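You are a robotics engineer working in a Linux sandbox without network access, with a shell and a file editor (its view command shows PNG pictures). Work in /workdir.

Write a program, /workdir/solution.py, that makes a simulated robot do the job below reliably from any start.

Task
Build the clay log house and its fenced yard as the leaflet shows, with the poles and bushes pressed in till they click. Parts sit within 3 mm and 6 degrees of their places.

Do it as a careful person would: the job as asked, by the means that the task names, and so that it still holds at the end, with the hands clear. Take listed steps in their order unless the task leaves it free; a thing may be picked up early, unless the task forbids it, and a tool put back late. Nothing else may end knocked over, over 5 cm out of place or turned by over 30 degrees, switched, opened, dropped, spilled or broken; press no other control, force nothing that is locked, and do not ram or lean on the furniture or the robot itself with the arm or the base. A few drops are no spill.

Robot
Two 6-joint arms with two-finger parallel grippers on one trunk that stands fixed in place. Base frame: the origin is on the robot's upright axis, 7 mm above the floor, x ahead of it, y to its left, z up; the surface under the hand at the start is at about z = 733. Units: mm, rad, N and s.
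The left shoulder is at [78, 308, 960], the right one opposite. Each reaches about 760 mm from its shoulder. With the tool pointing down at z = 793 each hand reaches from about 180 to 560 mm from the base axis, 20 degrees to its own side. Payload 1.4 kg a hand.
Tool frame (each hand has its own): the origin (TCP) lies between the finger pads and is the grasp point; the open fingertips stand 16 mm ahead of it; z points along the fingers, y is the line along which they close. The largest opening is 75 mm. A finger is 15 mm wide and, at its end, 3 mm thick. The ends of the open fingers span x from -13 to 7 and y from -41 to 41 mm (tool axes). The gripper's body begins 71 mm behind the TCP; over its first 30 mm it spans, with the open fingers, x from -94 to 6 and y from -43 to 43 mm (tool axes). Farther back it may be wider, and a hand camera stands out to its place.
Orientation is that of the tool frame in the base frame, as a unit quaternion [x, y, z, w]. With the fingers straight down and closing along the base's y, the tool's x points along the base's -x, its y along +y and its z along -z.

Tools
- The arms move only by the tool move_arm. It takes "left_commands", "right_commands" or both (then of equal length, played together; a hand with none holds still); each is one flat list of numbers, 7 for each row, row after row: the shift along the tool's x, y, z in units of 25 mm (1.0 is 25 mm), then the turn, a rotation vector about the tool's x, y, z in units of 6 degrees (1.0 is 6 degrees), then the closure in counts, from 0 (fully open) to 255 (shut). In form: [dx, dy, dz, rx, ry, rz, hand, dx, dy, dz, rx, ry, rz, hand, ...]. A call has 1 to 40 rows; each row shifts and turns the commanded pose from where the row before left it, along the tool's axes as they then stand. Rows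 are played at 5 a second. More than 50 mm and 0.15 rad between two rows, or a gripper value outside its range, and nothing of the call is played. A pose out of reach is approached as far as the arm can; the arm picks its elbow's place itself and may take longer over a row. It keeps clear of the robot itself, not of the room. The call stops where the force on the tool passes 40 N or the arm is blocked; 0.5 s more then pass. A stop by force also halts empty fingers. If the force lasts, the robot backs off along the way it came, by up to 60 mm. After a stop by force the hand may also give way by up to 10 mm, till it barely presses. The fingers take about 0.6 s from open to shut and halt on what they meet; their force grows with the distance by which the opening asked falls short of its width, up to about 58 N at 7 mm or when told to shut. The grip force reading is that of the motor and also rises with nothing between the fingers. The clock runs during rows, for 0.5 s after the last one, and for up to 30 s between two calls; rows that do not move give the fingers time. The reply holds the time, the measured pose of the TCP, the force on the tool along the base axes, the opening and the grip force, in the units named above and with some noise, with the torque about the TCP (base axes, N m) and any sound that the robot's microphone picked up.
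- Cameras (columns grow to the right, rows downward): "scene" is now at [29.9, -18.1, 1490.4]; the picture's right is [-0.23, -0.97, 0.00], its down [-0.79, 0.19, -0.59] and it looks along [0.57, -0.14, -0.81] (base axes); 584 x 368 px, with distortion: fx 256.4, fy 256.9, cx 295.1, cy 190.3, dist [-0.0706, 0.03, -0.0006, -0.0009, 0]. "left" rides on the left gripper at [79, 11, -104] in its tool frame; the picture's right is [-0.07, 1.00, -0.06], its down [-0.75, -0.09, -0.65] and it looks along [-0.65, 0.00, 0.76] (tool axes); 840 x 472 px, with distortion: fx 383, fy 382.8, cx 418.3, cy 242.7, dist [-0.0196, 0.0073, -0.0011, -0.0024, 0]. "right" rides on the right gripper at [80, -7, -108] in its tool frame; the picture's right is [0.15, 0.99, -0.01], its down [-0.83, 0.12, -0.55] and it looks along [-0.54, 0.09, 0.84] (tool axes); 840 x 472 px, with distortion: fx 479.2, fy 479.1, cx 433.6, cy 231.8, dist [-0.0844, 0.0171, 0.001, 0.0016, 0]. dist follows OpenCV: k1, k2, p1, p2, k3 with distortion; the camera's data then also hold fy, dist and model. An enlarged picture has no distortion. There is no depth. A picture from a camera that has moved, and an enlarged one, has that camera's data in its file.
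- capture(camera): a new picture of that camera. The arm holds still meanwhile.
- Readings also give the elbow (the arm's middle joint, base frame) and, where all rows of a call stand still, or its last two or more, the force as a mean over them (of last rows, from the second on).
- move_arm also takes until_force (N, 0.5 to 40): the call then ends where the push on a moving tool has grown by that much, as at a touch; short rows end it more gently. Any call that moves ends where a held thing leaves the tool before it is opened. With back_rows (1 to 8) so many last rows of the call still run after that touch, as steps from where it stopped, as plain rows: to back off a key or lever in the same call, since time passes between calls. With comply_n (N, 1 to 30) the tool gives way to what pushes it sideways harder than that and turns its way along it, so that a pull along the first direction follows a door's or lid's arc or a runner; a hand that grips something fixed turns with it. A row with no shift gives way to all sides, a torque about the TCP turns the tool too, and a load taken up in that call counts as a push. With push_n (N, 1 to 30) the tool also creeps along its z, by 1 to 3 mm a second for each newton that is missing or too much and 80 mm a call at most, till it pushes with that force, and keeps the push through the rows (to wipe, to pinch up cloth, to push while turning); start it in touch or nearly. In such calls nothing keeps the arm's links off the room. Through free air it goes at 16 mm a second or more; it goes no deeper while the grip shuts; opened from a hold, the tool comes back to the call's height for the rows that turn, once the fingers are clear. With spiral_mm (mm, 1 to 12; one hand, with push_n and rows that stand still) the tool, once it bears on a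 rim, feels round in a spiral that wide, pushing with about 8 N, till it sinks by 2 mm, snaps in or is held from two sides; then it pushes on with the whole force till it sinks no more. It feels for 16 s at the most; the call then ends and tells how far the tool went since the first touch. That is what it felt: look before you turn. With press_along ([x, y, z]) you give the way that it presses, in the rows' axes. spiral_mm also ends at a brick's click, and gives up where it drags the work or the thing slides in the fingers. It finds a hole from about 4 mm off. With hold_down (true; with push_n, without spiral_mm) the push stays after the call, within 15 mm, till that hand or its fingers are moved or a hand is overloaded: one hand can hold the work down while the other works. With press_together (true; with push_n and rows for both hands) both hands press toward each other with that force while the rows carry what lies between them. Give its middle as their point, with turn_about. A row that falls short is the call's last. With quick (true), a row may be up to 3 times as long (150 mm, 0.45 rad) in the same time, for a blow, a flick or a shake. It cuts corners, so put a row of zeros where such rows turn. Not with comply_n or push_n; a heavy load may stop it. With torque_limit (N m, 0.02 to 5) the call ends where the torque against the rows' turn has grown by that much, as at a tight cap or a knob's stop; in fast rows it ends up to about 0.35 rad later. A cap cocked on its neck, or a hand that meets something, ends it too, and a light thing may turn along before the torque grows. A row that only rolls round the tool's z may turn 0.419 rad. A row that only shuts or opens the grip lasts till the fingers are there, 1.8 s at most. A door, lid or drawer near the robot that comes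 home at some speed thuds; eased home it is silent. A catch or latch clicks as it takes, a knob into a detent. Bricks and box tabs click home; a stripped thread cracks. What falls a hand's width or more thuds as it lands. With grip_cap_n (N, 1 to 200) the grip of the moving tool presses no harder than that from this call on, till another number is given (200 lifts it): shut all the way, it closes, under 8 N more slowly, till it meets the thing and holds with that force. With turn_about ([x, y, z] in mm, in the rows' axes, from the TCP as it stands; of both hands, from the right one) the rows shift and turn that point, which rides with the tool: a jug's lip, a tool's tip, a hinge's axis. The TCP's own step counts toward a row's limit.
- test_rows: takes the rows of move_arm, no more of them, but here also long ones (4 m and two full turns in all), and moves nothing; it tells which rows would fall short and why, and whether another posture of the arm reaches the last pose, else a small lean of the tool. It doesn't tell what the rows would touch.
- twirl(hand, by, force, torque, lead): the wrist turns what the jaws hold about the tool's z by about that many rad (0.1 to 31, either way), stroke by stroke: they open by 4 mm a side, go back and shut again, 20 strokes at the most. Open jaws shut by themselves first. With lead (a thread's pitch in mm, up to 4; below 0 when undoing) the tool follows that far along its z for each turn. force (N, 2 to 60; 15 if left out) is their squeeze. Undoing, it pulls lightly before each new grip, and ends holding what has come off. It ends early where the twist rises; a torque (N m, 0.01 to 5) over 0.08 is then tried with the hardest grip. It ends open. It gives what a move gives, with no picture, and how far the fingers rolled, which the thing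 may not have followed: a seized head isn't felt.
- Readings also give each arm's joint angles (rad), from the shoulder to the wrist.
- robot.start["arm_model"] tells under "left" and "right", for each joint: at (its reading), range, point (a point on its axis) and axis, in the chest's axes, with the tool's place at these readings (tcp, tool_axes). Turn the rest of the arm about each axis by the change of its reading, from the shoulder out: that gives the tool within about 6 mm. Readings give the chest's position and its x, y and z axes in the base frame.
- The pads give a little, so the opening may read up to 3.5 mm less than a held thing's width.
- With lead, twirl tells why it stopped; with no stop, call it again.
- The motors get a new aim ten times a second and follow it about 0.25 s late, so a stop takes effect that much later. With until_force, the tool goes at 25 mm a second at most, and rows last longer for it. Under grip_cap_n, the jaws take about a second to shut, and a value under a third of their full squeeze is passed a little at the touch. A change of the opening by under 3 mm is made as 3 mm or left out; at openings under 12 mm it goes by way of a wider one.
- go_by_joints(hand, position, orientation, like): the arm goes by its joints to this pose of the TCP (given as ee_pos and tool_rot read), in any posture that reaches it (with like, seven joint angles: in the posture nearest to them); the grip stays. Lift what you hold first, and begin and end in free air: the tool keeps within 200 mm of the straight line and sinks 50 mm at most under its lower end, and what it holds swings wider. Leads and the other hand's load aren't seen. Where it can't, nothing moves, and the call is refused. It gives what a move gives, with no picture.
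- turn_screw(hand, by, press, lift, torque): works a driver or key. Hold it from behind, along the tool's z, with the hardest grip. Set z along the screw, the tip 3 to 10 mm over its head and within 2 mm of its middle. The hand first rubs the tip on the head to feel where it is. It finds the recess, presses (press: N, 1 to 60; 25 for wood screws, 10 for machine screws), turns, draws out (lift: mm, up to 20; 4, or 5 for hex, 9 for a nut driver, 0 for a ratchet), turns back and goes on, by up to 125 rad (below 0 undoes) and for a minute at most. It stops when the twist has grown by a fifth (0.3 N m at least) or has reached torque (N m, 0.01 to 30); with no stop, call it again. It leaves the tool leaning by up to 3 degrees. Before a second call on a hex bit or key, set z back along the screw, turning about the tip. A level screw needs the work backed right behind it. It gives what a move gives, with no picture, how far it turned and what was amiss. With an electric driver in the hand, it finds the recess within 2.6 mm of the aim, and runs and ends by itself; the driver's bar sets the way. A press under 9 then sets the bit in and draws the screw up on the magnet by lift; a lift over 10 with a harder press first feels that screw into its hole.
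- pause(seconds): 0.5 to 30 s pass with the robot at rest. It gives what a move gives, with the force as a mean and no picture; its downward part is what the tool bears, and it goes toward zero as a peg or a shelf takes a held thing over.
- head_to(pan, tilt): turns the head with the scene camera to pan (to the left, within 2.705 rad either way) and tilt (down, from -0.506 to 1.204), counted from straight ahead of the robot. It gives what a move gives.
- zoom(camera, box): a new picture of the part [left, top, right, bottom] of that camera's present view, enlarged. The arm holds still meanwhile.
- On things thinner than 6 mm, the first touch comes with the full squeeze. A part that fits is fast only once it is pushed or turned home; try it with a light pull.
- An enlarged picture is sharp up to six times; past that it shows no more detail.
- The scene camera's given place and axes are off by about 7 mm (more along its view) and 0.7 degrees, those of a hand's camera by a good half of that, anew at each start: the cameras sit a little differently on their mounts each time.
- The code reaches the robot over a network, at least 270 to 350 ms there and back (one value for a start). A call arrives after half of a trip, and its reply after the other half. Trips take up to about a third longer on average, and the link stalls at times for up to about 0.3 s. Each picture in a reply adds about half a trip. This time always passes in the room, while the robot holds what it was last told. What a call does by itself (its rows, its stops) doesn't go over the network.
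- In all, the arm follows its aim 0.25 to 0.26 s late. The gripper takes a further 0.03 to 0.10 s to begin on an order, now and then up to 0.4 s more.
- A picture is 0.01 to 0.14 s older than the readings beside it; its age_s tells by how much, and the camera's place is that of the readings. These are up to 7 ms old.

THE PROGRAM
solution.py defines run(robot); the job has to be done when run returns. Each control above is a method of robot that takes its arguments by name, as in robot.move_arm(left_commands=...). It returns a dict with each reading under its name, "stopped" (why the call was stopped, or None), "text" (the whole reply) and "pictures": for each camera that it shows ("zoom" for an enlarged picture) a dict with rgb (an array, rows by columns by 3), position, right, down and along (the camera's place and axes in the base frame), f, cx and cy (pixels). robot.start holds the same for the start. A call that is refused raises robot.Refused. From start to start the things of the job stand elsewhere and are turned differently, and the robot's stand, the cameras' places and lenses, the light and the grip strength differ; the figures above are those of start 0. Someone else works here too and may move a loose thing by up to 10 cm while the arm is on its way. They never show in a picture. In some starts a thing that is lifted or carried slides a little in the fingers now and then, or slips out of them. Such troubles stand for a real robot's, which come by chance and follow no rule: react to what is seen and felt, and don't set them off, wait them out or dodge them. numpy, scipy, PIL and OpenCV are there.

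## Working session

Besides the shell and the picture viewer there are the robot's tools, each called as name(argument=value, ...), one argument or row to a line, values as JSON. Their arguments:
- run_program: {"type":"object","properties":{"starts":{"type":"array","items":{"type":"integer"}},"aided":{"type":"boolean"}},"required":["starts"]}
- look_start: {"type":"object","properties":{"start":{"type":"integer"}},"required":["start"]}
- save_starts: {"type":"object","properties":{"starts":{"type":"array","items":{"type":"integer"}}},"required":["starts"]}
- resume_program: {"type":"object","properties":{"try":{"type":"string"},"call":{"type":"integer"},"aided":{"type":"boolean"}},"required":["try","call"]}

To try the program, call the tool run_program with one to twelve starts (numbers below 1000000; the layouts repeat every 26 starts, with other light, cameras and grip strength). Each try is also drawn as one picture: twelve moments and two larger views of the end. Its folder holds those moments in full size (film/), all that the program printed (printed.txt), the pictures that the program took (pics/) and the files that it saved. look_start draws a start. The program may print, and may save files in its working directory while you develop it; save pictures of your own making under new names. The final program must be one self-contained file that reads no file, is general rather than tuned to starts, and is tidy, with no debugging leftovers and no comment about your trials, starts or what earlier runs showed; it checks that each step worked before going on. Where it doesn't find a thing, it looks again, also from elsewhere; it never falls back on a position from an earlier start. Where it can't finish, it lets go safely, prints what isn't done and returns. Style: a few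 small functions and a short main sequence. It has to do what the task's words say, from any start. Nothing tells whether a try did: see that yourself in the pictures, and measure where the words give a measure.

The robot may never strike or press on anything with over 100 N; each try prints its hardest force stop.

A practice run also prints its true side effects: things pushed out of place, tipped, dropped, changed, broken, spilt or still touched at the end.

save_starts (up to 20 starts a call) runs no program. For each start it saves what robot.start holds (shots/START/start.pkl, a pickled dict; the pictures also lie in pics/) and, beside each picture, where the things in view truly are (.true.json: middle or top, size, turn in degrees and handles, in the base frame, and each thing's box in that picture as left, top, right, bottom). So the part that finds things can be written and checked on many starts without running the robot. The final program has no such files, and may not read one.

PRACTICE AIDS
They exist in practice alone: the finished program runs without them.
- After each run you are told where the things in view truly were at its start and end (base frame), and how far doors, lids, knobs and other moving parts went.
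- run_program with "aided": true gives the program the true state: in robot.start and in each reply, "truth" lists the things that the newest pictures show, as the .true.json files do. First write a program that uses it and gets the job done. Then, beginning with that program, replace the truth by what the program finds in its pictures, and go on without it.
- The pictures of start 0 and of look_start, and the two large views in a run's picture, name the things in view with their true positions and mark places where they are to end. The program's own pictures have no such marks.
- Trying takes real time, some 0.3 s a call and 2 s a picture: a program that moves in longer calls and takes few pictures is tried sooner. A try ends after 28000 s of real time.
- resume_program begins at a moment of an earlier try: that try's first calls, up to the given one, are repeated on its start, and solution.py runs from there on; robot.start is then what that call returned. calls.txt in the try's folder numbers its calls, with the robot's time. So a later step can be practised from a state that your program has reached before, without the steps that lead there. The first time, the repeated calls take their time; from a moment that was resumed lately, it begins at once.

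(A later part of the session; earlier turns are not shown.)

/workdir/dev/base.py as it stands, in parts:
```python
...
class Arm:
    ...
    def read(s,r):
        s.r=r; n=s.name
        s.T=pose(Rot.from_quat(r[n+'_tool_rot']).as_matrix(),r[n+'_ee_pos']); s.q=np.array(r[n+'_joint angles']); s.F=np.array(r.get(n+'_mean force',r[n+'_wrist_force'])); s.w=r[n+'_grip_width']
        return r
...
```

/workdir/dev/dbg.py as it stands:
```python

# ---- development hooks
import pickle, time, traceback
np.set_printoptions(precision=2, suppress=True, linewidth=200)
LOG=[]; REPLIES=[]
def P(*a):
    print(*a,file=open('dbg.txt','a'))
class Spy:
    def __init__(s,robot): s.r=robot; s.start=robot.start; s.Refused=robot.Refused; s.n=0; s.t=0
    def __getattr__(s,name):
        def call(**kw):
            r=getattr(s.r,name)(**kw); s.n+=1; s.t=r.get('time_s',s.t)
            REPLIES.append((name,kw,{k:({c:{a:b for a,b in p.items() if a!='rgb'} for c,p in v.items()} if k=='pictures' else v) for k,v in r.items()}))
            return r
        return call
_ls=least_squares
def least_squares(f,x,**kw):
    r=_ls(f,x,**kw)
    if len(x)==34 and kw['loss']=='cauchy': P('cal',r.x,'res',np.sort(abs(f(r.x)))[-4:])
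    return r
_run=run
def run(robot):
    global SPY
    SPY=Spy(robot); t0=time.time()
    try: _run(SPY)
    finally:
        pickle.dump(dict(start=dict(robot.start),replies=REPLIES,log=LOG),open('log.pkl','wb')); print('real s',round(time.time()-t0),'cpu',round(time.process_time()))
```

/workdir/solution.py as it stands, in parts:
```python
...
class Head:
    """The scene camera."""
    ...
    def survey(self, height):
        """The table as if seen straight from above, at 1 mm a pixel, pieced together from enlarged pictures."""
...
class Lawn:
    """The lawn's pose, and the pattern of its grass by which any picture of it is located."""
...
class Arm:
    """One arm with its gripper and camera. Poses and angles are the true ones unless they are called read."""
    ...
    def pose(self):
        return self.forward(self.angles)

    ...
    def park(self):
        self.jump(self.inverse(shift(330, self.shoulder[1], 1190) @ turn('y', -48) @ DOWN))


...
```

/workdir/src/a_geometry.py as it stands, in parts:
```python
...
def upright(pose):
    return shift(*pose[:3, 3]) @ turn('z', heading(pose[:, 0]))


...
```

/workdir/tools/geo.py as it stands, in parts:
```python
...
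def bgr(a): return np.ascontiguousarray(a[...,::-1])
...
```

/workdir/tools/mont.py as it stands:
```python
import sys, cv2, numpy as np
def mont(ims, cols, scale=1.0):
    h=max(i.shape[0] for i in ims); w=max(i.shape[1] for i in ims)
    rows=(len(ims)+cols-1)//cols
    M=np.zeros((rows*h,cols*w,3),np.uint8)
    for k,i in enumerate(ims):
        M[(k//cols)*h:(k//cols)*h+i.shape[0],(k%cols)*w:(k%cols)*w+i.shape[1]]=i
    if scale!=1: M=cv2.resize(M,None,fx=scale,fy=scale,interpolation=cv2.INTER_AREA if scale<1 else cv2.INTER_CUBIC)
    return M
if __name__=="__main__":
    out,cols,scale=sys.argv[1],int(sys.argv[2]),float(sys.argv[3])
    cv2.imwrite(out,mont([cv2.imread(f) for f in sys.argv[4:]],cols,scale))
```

```bash
cd /workdir && cat dev/t7.py; cat tools/truth.py; ls runs | tail -30; ls shots | head -40
```

```text
exec(open('/workdir/dev/env.py').read())
D=pickle.load(open('dev/surv.pkl','rb')); ims=[]
def tone(v,k,T):
    out=[]; cov=v.cover.copy()
    for st,ps in reversed(SHAPES[k].items()):
        m=v.mask([apply(T,p) for p in ps]); c=v.colours[cv2.erode(m,np.ones((3,3)))>cov]; cov|=m
        if len(c)>30: med=np.median(c,0); out.append((st,np.r_[med,(norm(c-med,axis=1)<.25).mean()]))
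    return out
ST={}
for s in D:
    v=mkview(D[s][0]['plan']); L=D[s][0]['lawn']; z=L[2,3]-18; im=bgr(v.rgb); known=[apply(L,block((-97,97),(-102,102),(-18,0)))]; print('--',s)
    lawnc=np.median(v.colours[v.mask(known)>0],0); ST.setdefault('lawn',[]).append(np.r_[lawnc,0])
    for rack,top in (('wall rack',180),('yard rack',360)):
        v.hide(known+(pieces_of('wall rack',R) if top>180 else [])); R=search(v,rack,[shift(480,0,z)@turn('z',a) for a in range(0,top,2)],700,3)[0][1]
        sc,R=search(v,rack,[R@turn('z',a) for a in np.arange(-2,2.1,.5)],6)[0]
        for kinds,seat in SEATS[rack]:
            r=max([(*fit([v],k,search(v,k,[R@seat],16)[0][1] if k in WALLS else R@seat,(4,1,.5,3,.5,1) if k in WALLS else (1,1,.5,1,1,1),z+15),k) for k in kinds],key=lambda x:x[0])
            if r[0]>.35:
                for st,c in tone(v,r[2],r[1]): ST.setdefault(r[2][:4]+st,[]).append(c-np.r_[lawnc,0])
                known+=pieces_of(r[2],r[1]); draw(im,v,r[2],r[1])
    for k,h,yaws,n in (('roof half',10,range(0,360,6),2),('beam',7,range(0,180,3),1),('bush',0,[0],2)):
        t=time.time(); v.hide(known); C=[]
        for x,y in product(range(260,760,160),range(-560,700,160)):
            C+=search(v,k,[shift(x,y,z+h)@turn('z',a) for a in yaws],85,2)[:2]
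        C=sorted(C,key=lambda c:-c[0]); U=[]
        for c in C:
            if all(norm(difference(c[1],u[1]))>20 for u in U): U.append(c)
        F=sorted([(*fit([v],k,c[1],(5,5,6,4,4,5)),c[0]) for c in U[:12]],key=lambda c:-c[0])
        print(k,round(time.time()-t,1),[(int(f[0]*100),int(f[2]*100),*f[1][:2,3].astype(int).tolist()) for f in F[:5]])
        for f in F[:n]:
            for st,c in tone(v,k,f[1]): ST.setdefault(k[:4]+st,[]).append(c-np.r_[lawnc,0])
            known+=pieces_of(k,f[1]); draw(im,v,k,f[1])
    ims.append(im[:640,:1300])
for k,c in ST.items(): print(k,np.min(c,0),np.median(c,0),np.max(c,0))
cv2.imwrite('v/a.png',mont(ims[:4],2,.75))
import json,sys
def things(s):
    seen={}
    for c in ('scene','left','right'):
        d=json.load(open(f'/workdir/shots/{s}/pics/000_{c}.true.json'))
        for t in d['things']:
            seen[(t['name'],tuple(t['centre']))]=t
    return list(seen.values())
if __name__=="__main__":
  for s in sys.argv[1:]:
    print(s,'; '.join(f"{t['name'].replace(' wall','').replace('log house ','').replace('log ','')} {[int(x) for x in t['centre']]} {t['yaw']:.0f}"+(f" T{t['tilt']}" if t['tilt'] else '') for t in things(s) if t['name'] not in ('long fence',) ).replace(', ',','))
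004_start12
006_start12
007_start0
008_start0
009_start0
010_start0
011_start10
011_start11
011_start3
011_start4
012_start17
012_start19
012_start9
013_start9
014_start17
014_start9
015_start9
016_start1
017_start1
018_start1
019_start1
020_start0
020_start10
020_start4
021_start0
021_start11
021_start13
021_start2
021_start3
021_start8
0
1
10
11
12
13
14
15
16
17
18
19
2
26
27
28
29
3
30
31
32
33
34
35
36
37
4
5
52
53
6
60
62
7
78
79
8
86
88
9
```

View /workdir/start0/pics/000_scene.png

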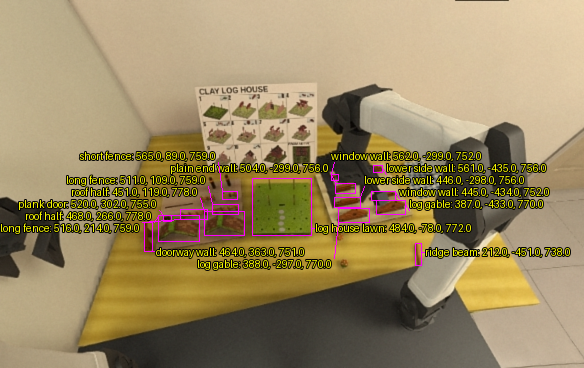

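```bash
cd /workdir && cat > dev/v0.py <<'E'
exec(open('/workdir/dev/env.py').read())
D=pickle.load(open('dev/surv.pkl','rb'))
ims=[bgr(D[s][0]['plan']['rgb']) for s in D]
print(list(D),[i.shape for i in ims])
cv2.imwrite('v/a.png',mont(ims,2,.6))
E
python3 dev/v0.py; cat tools/geo.py | head -60; python3 tools/truth.py 0 1 2 3 4 5 6 7 8 9 10 11 12 13 14 15 16 17 18 19
```

```text
[0, 2, 3, 8, 11, 13, 4, 10] [(760, 1450, 3), (760, 1450, 3), (760, 1450, 3), (760, 1450, 3), (760, 1450, 3), (760, 1450, 3), (760, 1450, 3), (760, 1450, 3)]
import numpy as np, cv2, pickle, sys, glob
sys.path.insert(0,'/workdir/tools')
from mont import mont
np.set_printoptions(precision=2, suppress=True, linewidth=200)
def proj(p,X):
    d=np.asarray(X,float)-p['position']; z=d@p['along']
    return np.stack([p['cx']+p['f']*(d@p['right'])/z,p['cy']+p['f']*(d@p['down'])/z],-1)
def ortho(pics,z,x0,x1,y0,y1,s=1):
    X,Y=np.meshgrid(np.arange(x1,x0,-s),np.arange(y1,y0,-s),indexing='ij'); P=np.stack([X,Y,X*0+z],-1)
    out=np.zeros(X.shape+(3,),np.uint8); best=np.zeros(X.shape)
    for p in pics:
        uv=proj(p,P).astype(np.float32); h,w=p['rgb'].shape[:2]
        m=np.minimum(np.minimum(uv[...,0],w-1-uv[...,0]),np.minimum(uv[...,1],h-1-uv[...,1]))
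        im=cv2.remap(p['rgb'],uv[...,0],uv[...,1],cv2.INTER_LINEAR); k=m>best; out[k]=im[k]; best[k]=m[k]
    return out
def bgr(a): return np.ascontiguousarray(a[...,::-1])
import json, os
def loadpics(d):
    out=[]
    for f in sorted(glob.glob(d+'/pics/*.png'),key=lambda f:(int(os.path.basename(f).split('_')[0]),f)):
        p={k:(np.array(v) if isinstance(v,list) else v) for k,v in json.load(open(f[:-3]+'json')).items()}; p['rgb']=bgr(cv2.imread(f)); p['file']=os.path.basename(f); out.append(p)
    return out
def plane(p,T,hx,hy,s):
    X,Y=np.meshgrid(np.arange(-hx,hx+s/2,s),np.arange(-hy,hy+s/2,s)); P=np.stack([X,Y,X*0],-1)@T[:3,:3].T+T[:3,3]
    uv=proj(p,P).astype(np.float32); return cv2.remap(p['rgb'],uv[...,0],uv[...,1],cv2.INTER_CUBIC)
0 lawn [484,-78,772] -102; lower side [561,-435,756] -91; lower side [446,-298,756] -91; doorway [464,363,751] 7; plain end [504,-299,756] -91; window [445,-434,752] -91; window [562,-299,752] -91; gable [387,-433,770] -89; gable [388,-297,770] 89; plank door [520,302,755] -93; ridge beam [212,-451,738] -20; roof half [451,119,778] -102; roof half [468,266,778] -97; short fence [565,89,759] -93
1 lawn [525,14,784] -92; lower side [490,249,768] -84; lower side [477,384,768] -84; doorway [420,370,768] 95; plain end [433,243,768] 96; window [375,237,763] -84; window [361,372,763] 96; gable [535,390,782] 96; gable [548,254,782] 96; plank door [540,-409,767] 95; ridge beam [460,-409,763] -118 T15; roof half [575,-225,790] 86; roof half [635,-370,783] 157 T6; short fence [467,-204,770] 95
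2 lawn [560,-7,776] -8; lower side [486,395,760] 93; lower side [602,401,760] -87; doorway [551,262,760] 93; plain end [544,398,760] 93; window [493,259,756] -87; window [609,265,756] 93; gable [660,404,774] 93; gable [667,268,774] 93; plank door [478,-384,759] 73; ridge beam [353,-251,751] 145 T11; roof half [616,-205,775] 86 T6; roof half [534,-363,782] 64; short fence [488,-167,763] 73
3 lawn [538,120,789] -87; lower side [362,433,773] 119; lower side [463,489,773] 119; doorway [479,342,773] -61; plain end [412,461,773] -61; window [428,314,768] 119; window [529,370,768] 119; gable [514,517,786] 119; plank door [582,-269,772] 88; ridge beam [519,-262,768] -146 T15; roof half [645,-107,794] 96; roof half [687,-270,788] 8 T6; short fence [535,-58,775] 88; short fence [533,-135,775] 88
4 lawn [540,164,775] 174; lower side [624,-200,759] -92; lower side [511,-61,759] -92; doorway [377,403,754] 88; plain end [569,-62,759] -92; window [508,-197,754] -92; window [627,-64,754] -92; gable [450,-195,772] -92; gable [453,-59,772] -92; plank door [502,554,758] -95; ridge beam [297,-61,741] -8; roof half [421,384,780] -97; roof half [433,521,780] -95; short fence [538,341,761] -95
5 lawn [516,-64,784] 178; lower side [387,367,763] 89; lower side [554,180,768] -87; doorway [496,177,768] -87; plain end [488,313,768] -87; window [546,316,764] 93; window [438,173,764] -87; gable [604,320,782] 93; gable [612,184,782] 93; plank door [538,-440,767] 90; ridge beam [484,-410,762] 90; roof half [610,-257,790] 85; roof half [585,-405,790] 87; short fence [482,-230,771] 90
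6 lawn [536,69,775] 80; lower side [428,439,759] 94; lower side [439,303,759] 94; doorway [485,455,759] 96; plain end [497,308,759] 94; window [544,448,754] 94; window [554,312,754] 94; gable [602,452,772] 94; gable [612,317,772] 94; plank door [572,-351,758] 91; ridge beam [325,-303,741] -54; roof half [613,-139,773] -87 T6; roof half [656,-322,780] -124; short fence [515,-142,761] 91
7 lawn [510,-95,789] -99; lower side [458,260,773] 96; lower side [472,125,773] 96; doorway [516,267,773] 96; plain end [530,131,773] 96; window [573,273,768] 96; window [588,137,768] 96; gable [631,279,787] 96; gable [645,143,787] 96; plank door [412,-506,772] 80; ridge beam [290,-439,768] -80 T15; roof half [497,-363,795] 93; roof half [508,-530,788] 152 T6; short fence [394,-290,775] 80
8 lawn [571,-3,774] -96; lower side [674,334,758] 69; lower side [517,249,758] 69; doorway [620,355,758] 69; plain end [571,228,758] 69; window [566,376,754] 69; window [626,207,754] 69; gable [728,314,772] -111; gable [680,187,772] 69; plank door [472,-433,757] 76; ridge beam [380,-397,753] 97 T15; roof half [608,-247,773] 53 T6; roof half [540,-394,780] 87; short fence [471,-216,760] 76
9 lawn [496,-29,778] -110; lower side [516,382,762] 72; lower side [551,116,757] -27; doorway [567,351,762] -107; plain end [530,235,762] 72; window [626,347,757] 72; window [585,217,757] 72; gable [682,329,776] 72; gable [640,199,776] 72; plank door [401,-400,761] 65; ridge beam [215,-134,744] 124; roof half [536,-259,783] 81; roof half [466,-387,783] 63; short fence [439,-187,764] 65
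10 lawn [527,-43,785] -77; lower side [618,-392,770] 94 T15; lower side [606,-257,769] -86; doorway [554,-396,769] 93 T10; plain end [548,-260,769] 94; window [499,-400,764] -86; window [396,279,759] -94; gable [441,-403,782] -86; gable [432,-267,782] -86; plank door [520,362,768] -91; ridge beam [609,340,764] -23 T15; roof half [447,173,790] -94; roof half [627,-397,784] 2 T6; short fence [570,151,771] -91
11 lawn [492,231,777] -66; lower side [276,508,761] 127; lower side [359,400,761] 127; doorway [322,543,761] 127; plain end [396,446,761] 127; window [368,578,757] 128; window [451,470,757] 127; gable [414,614,775] 127; gable [497,506,775] 127; plank door [559,-172,760] 104; ridge beam [454,-135,756] 117 T15; roof half [580,8,783] 105; roof half [638,-134,776] -137 T6; short fence [455,18,764] 104
12 lawn [561,60,778] 169; lower side [460,432,762] 80; lower side [437,298,762] 80; doorway [517,423,762] 80; plain end [494,289,762] 80; window [574,413,757] 80; window [551,279,757] 80; gable [631,403,775] 80; gable [608,269,775] 80; plank door [579,-364,761] 96; ridge beam [522,-339,756] 96; roof half [635,-180,783] 97; roof half [630,-337,781] 96 T2; short fence [504,-160,764] 96
13 lawn [543,-115,777] -130; lower side [651,220,761] 60; lower side [581,103,761] 59; doorway [531,133,761] -121; plain end [602,250,761] -121; window [552,280,757] -121; window [482,163,757] 59; gable [701,190,775] 59; gable [631,73,775] 59; plank door [422,-511,760] 77; ridge beam [332,-319,756] 78 T15; roof half [546,-348,783] 74; roof half [527,-485,776] 176 T6; short fence [419,-294,764] 77
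14 lawn [566,-15,771] -108; lower side [499,-255,755] 86; lower side [490,-391,755] 86; doorway [557,-259,755] 86; plain end [548,-395,755] 86; window [615,-263,750] 86; window [606,-399,750] 86; gable [673,-267,768] 86; gable [663,-403,768] 86; plank door [512,175,754] 91; ridge beam [420,-270,737] -42; roof half [575,362,776] -77; roof half [567,220,776] -90; short fence [454,384,757] 91
15 lawn [522,75,770] -72; lower side [463,464,754] -77; lower side [380,305,754] 103; doorway [406,451,754] 103; plain end [437,318,754] 103; window [350,438,750] -77; window [493,331,750] 103; gable [519,477,768] 103; gable [550,344,768] 103; plank door [607,-331,753] 96; ridge beam [550,-307,748] 96; roof half [654,-148,776] -85; roof half [669,-285,776] 96; short fence [530,-128,756] 96
16 lawn [518,55,781] -86; lower side [520,-197,765] -85; lower side [635,-186,765] -84; doorway [591,-327,765] -84; plain end [577,-191,765] -84; window [533,-332,760] -84; window [649,-321,760] -84; gable [475,-338,779] -84; gable [462,-203,779] 97; plank door [504,458,764] -92; ridge beam [566,428,760] -93; roof half [431,283,786] -94; roof half [435,421,786] -92; short fence [550,246,767] -92
17 lawn [519,15,769] -84; lower side [440,-249,753] 97; lower side [456,-384,753] 97; doorway [513,-378,753] -83; plain end [498,-243,753] -83; window [555,-236,748] 97; window [571,-371,748] 97; gable [613,-229,767] 97; gable [629,-364,767] 97; plank door [539,192,752] 78; ridge beam [435,280,748] -85 T15; roof half [629,366,775] 69; roof half [603,217,775] 74; short fence [530,409,755] 78
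18 lawn [550,33,786] -99; lower side [578,246,770] 92; lower side [462,242,770] 92; doorway [521,464,765] -7; plain end [520,244,770] 92; window [573,382,766] 92; window [457,378,766] -88; gable [631,384,784] 92; gable [636,249,784] 92; plank door [531,-392,769] -92; ridge beam [478,-359,764] 87; roof half [600,-216,792] 78; roof half [587,-365,792] 97; short fence [489,-179,772] -92
19 lawn [507,18,772] -81; lower side [351,406,756] 103; lower side [463,433,756] 103; doorway [439,287,756] 103; plain end [407,419,756] 103; window [382,274,751] 103; window [495,300,751] 103; gable [520,446,770] 103; gable [551,314,770] 103; plank door [631,-345,755] 100; ridge beam [472,-336,738] 103; roof half [658,-153,777] 95; roof half [688,-304,777] 88; short fence [542,-147,758] 100
```

View /workdir/v/a.png

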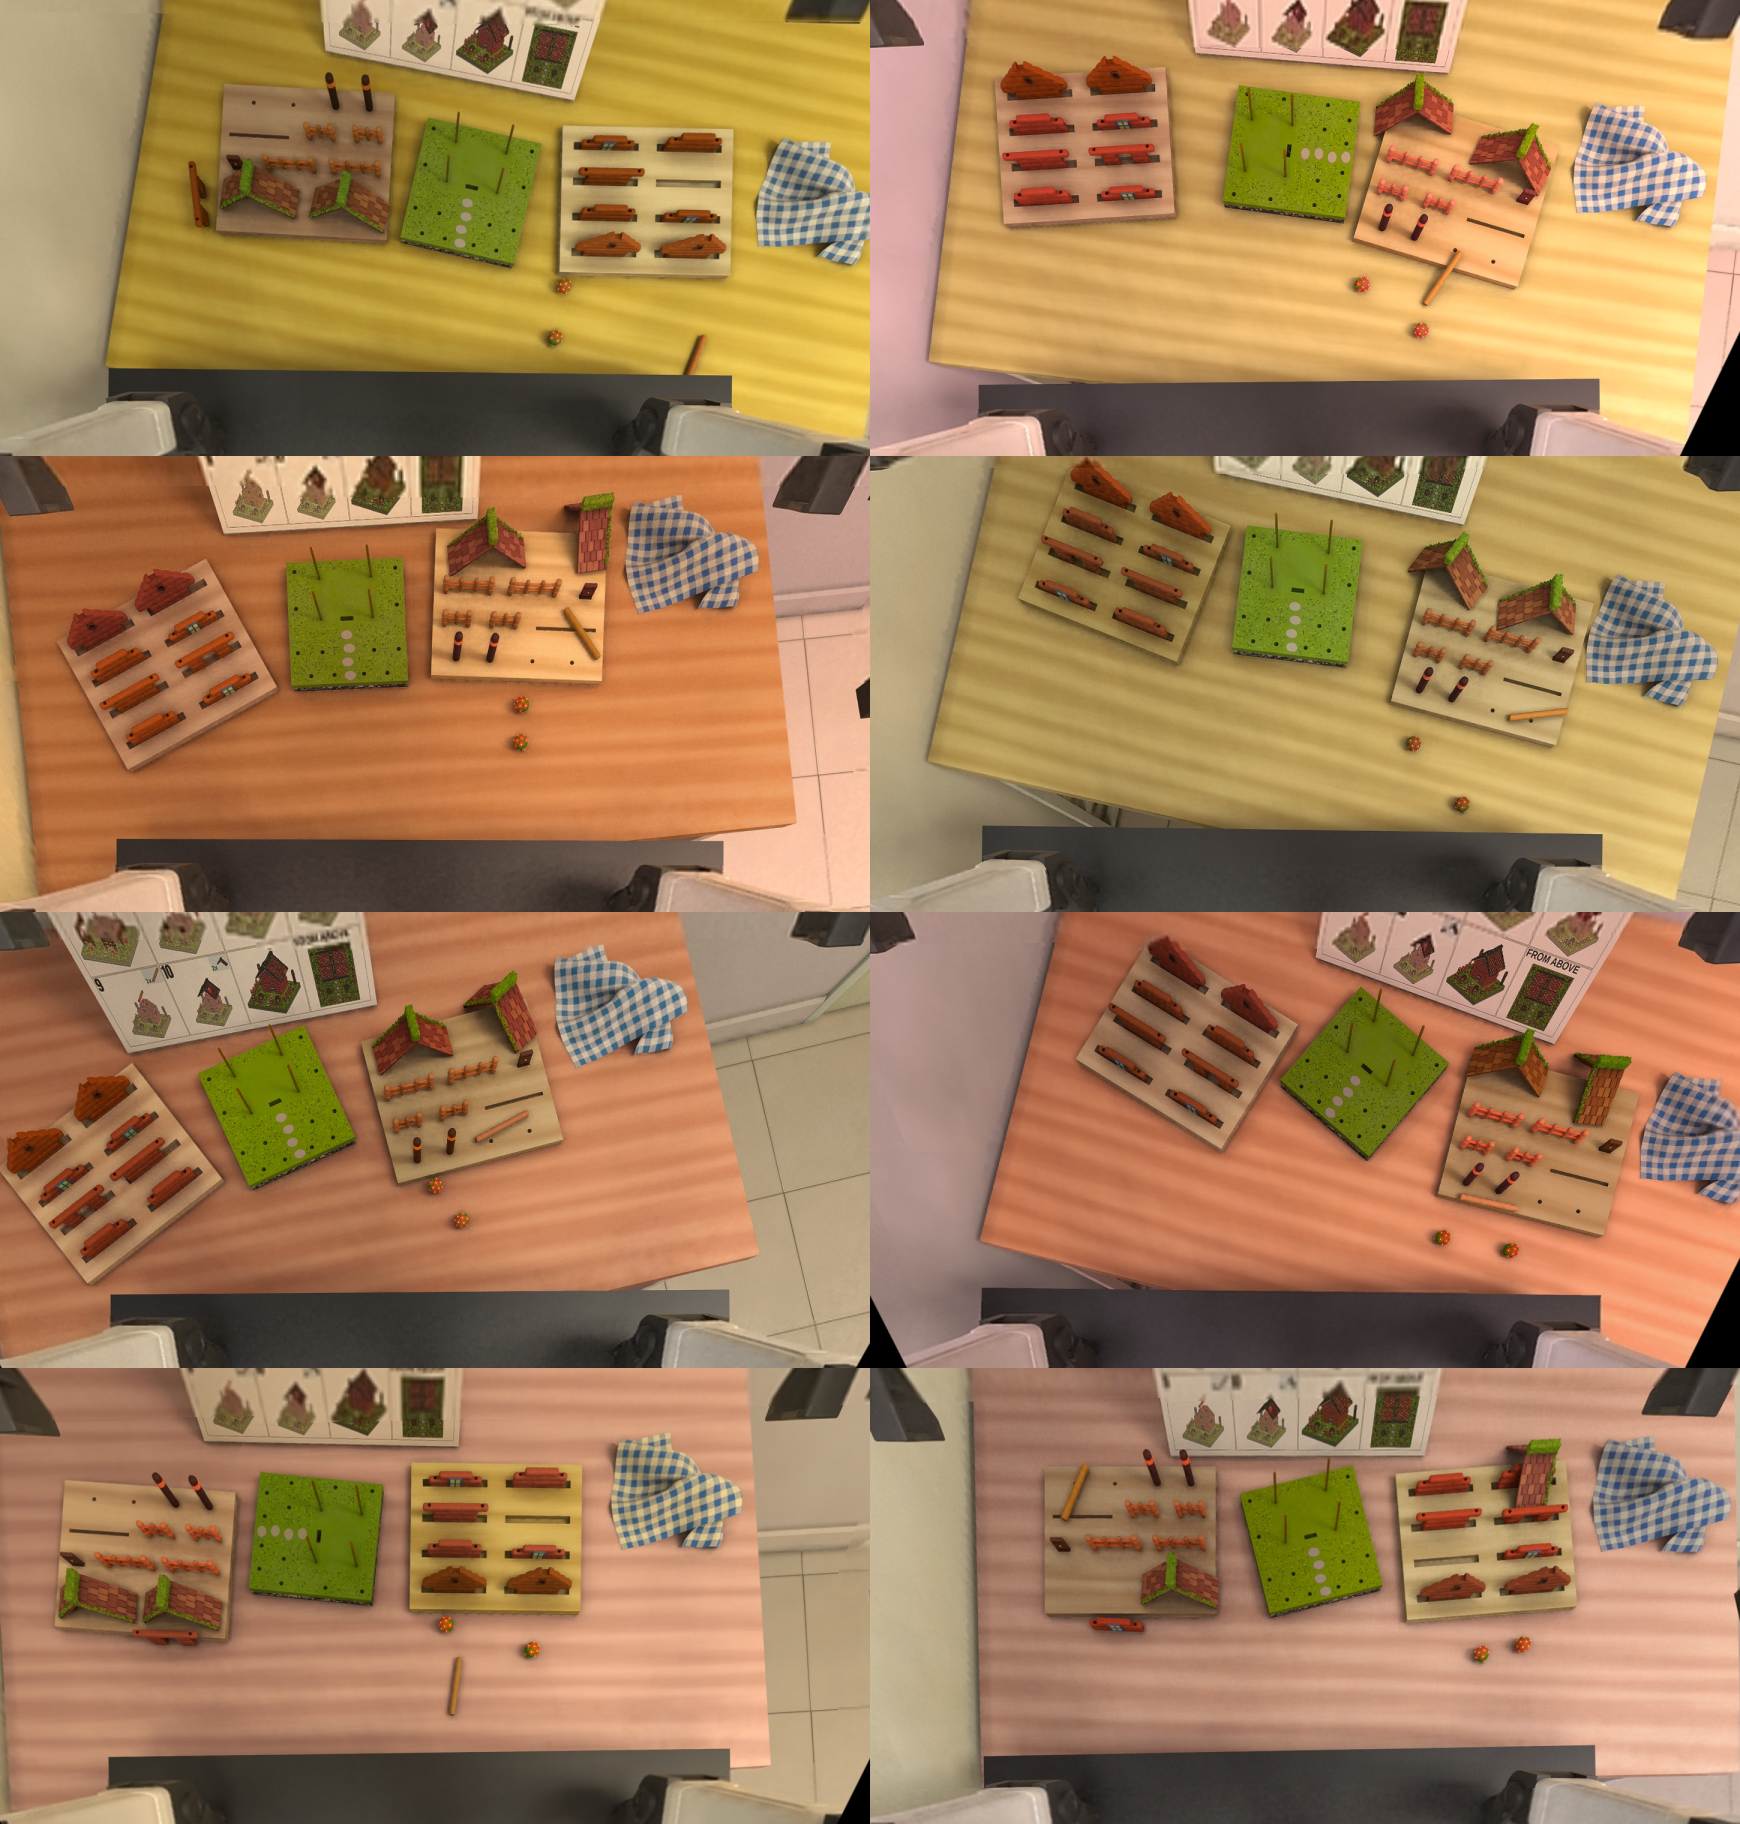

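```bash
cd /workdir && cat > dev/m2.py <<'E'
def run(robot):
    arms=[Arm(robot,n) for n in ('left','right')]
    for arm in arms: arm.park()
    head=Head(robot); lawn=Lawn(head)
    head.correction=upright(lawn.pose)@inv(lawn.pose); lawn.pose=upright(lawn.pose)
    plan=head.survey(lawn.pose[2,3]-18); LOG.append(dict(plan=plan.__dict__,lawn=lawn.pose))
E
cat src/*.py dev/m2.py dev/dbg.py > solution.py
```

```text
(no output)
```

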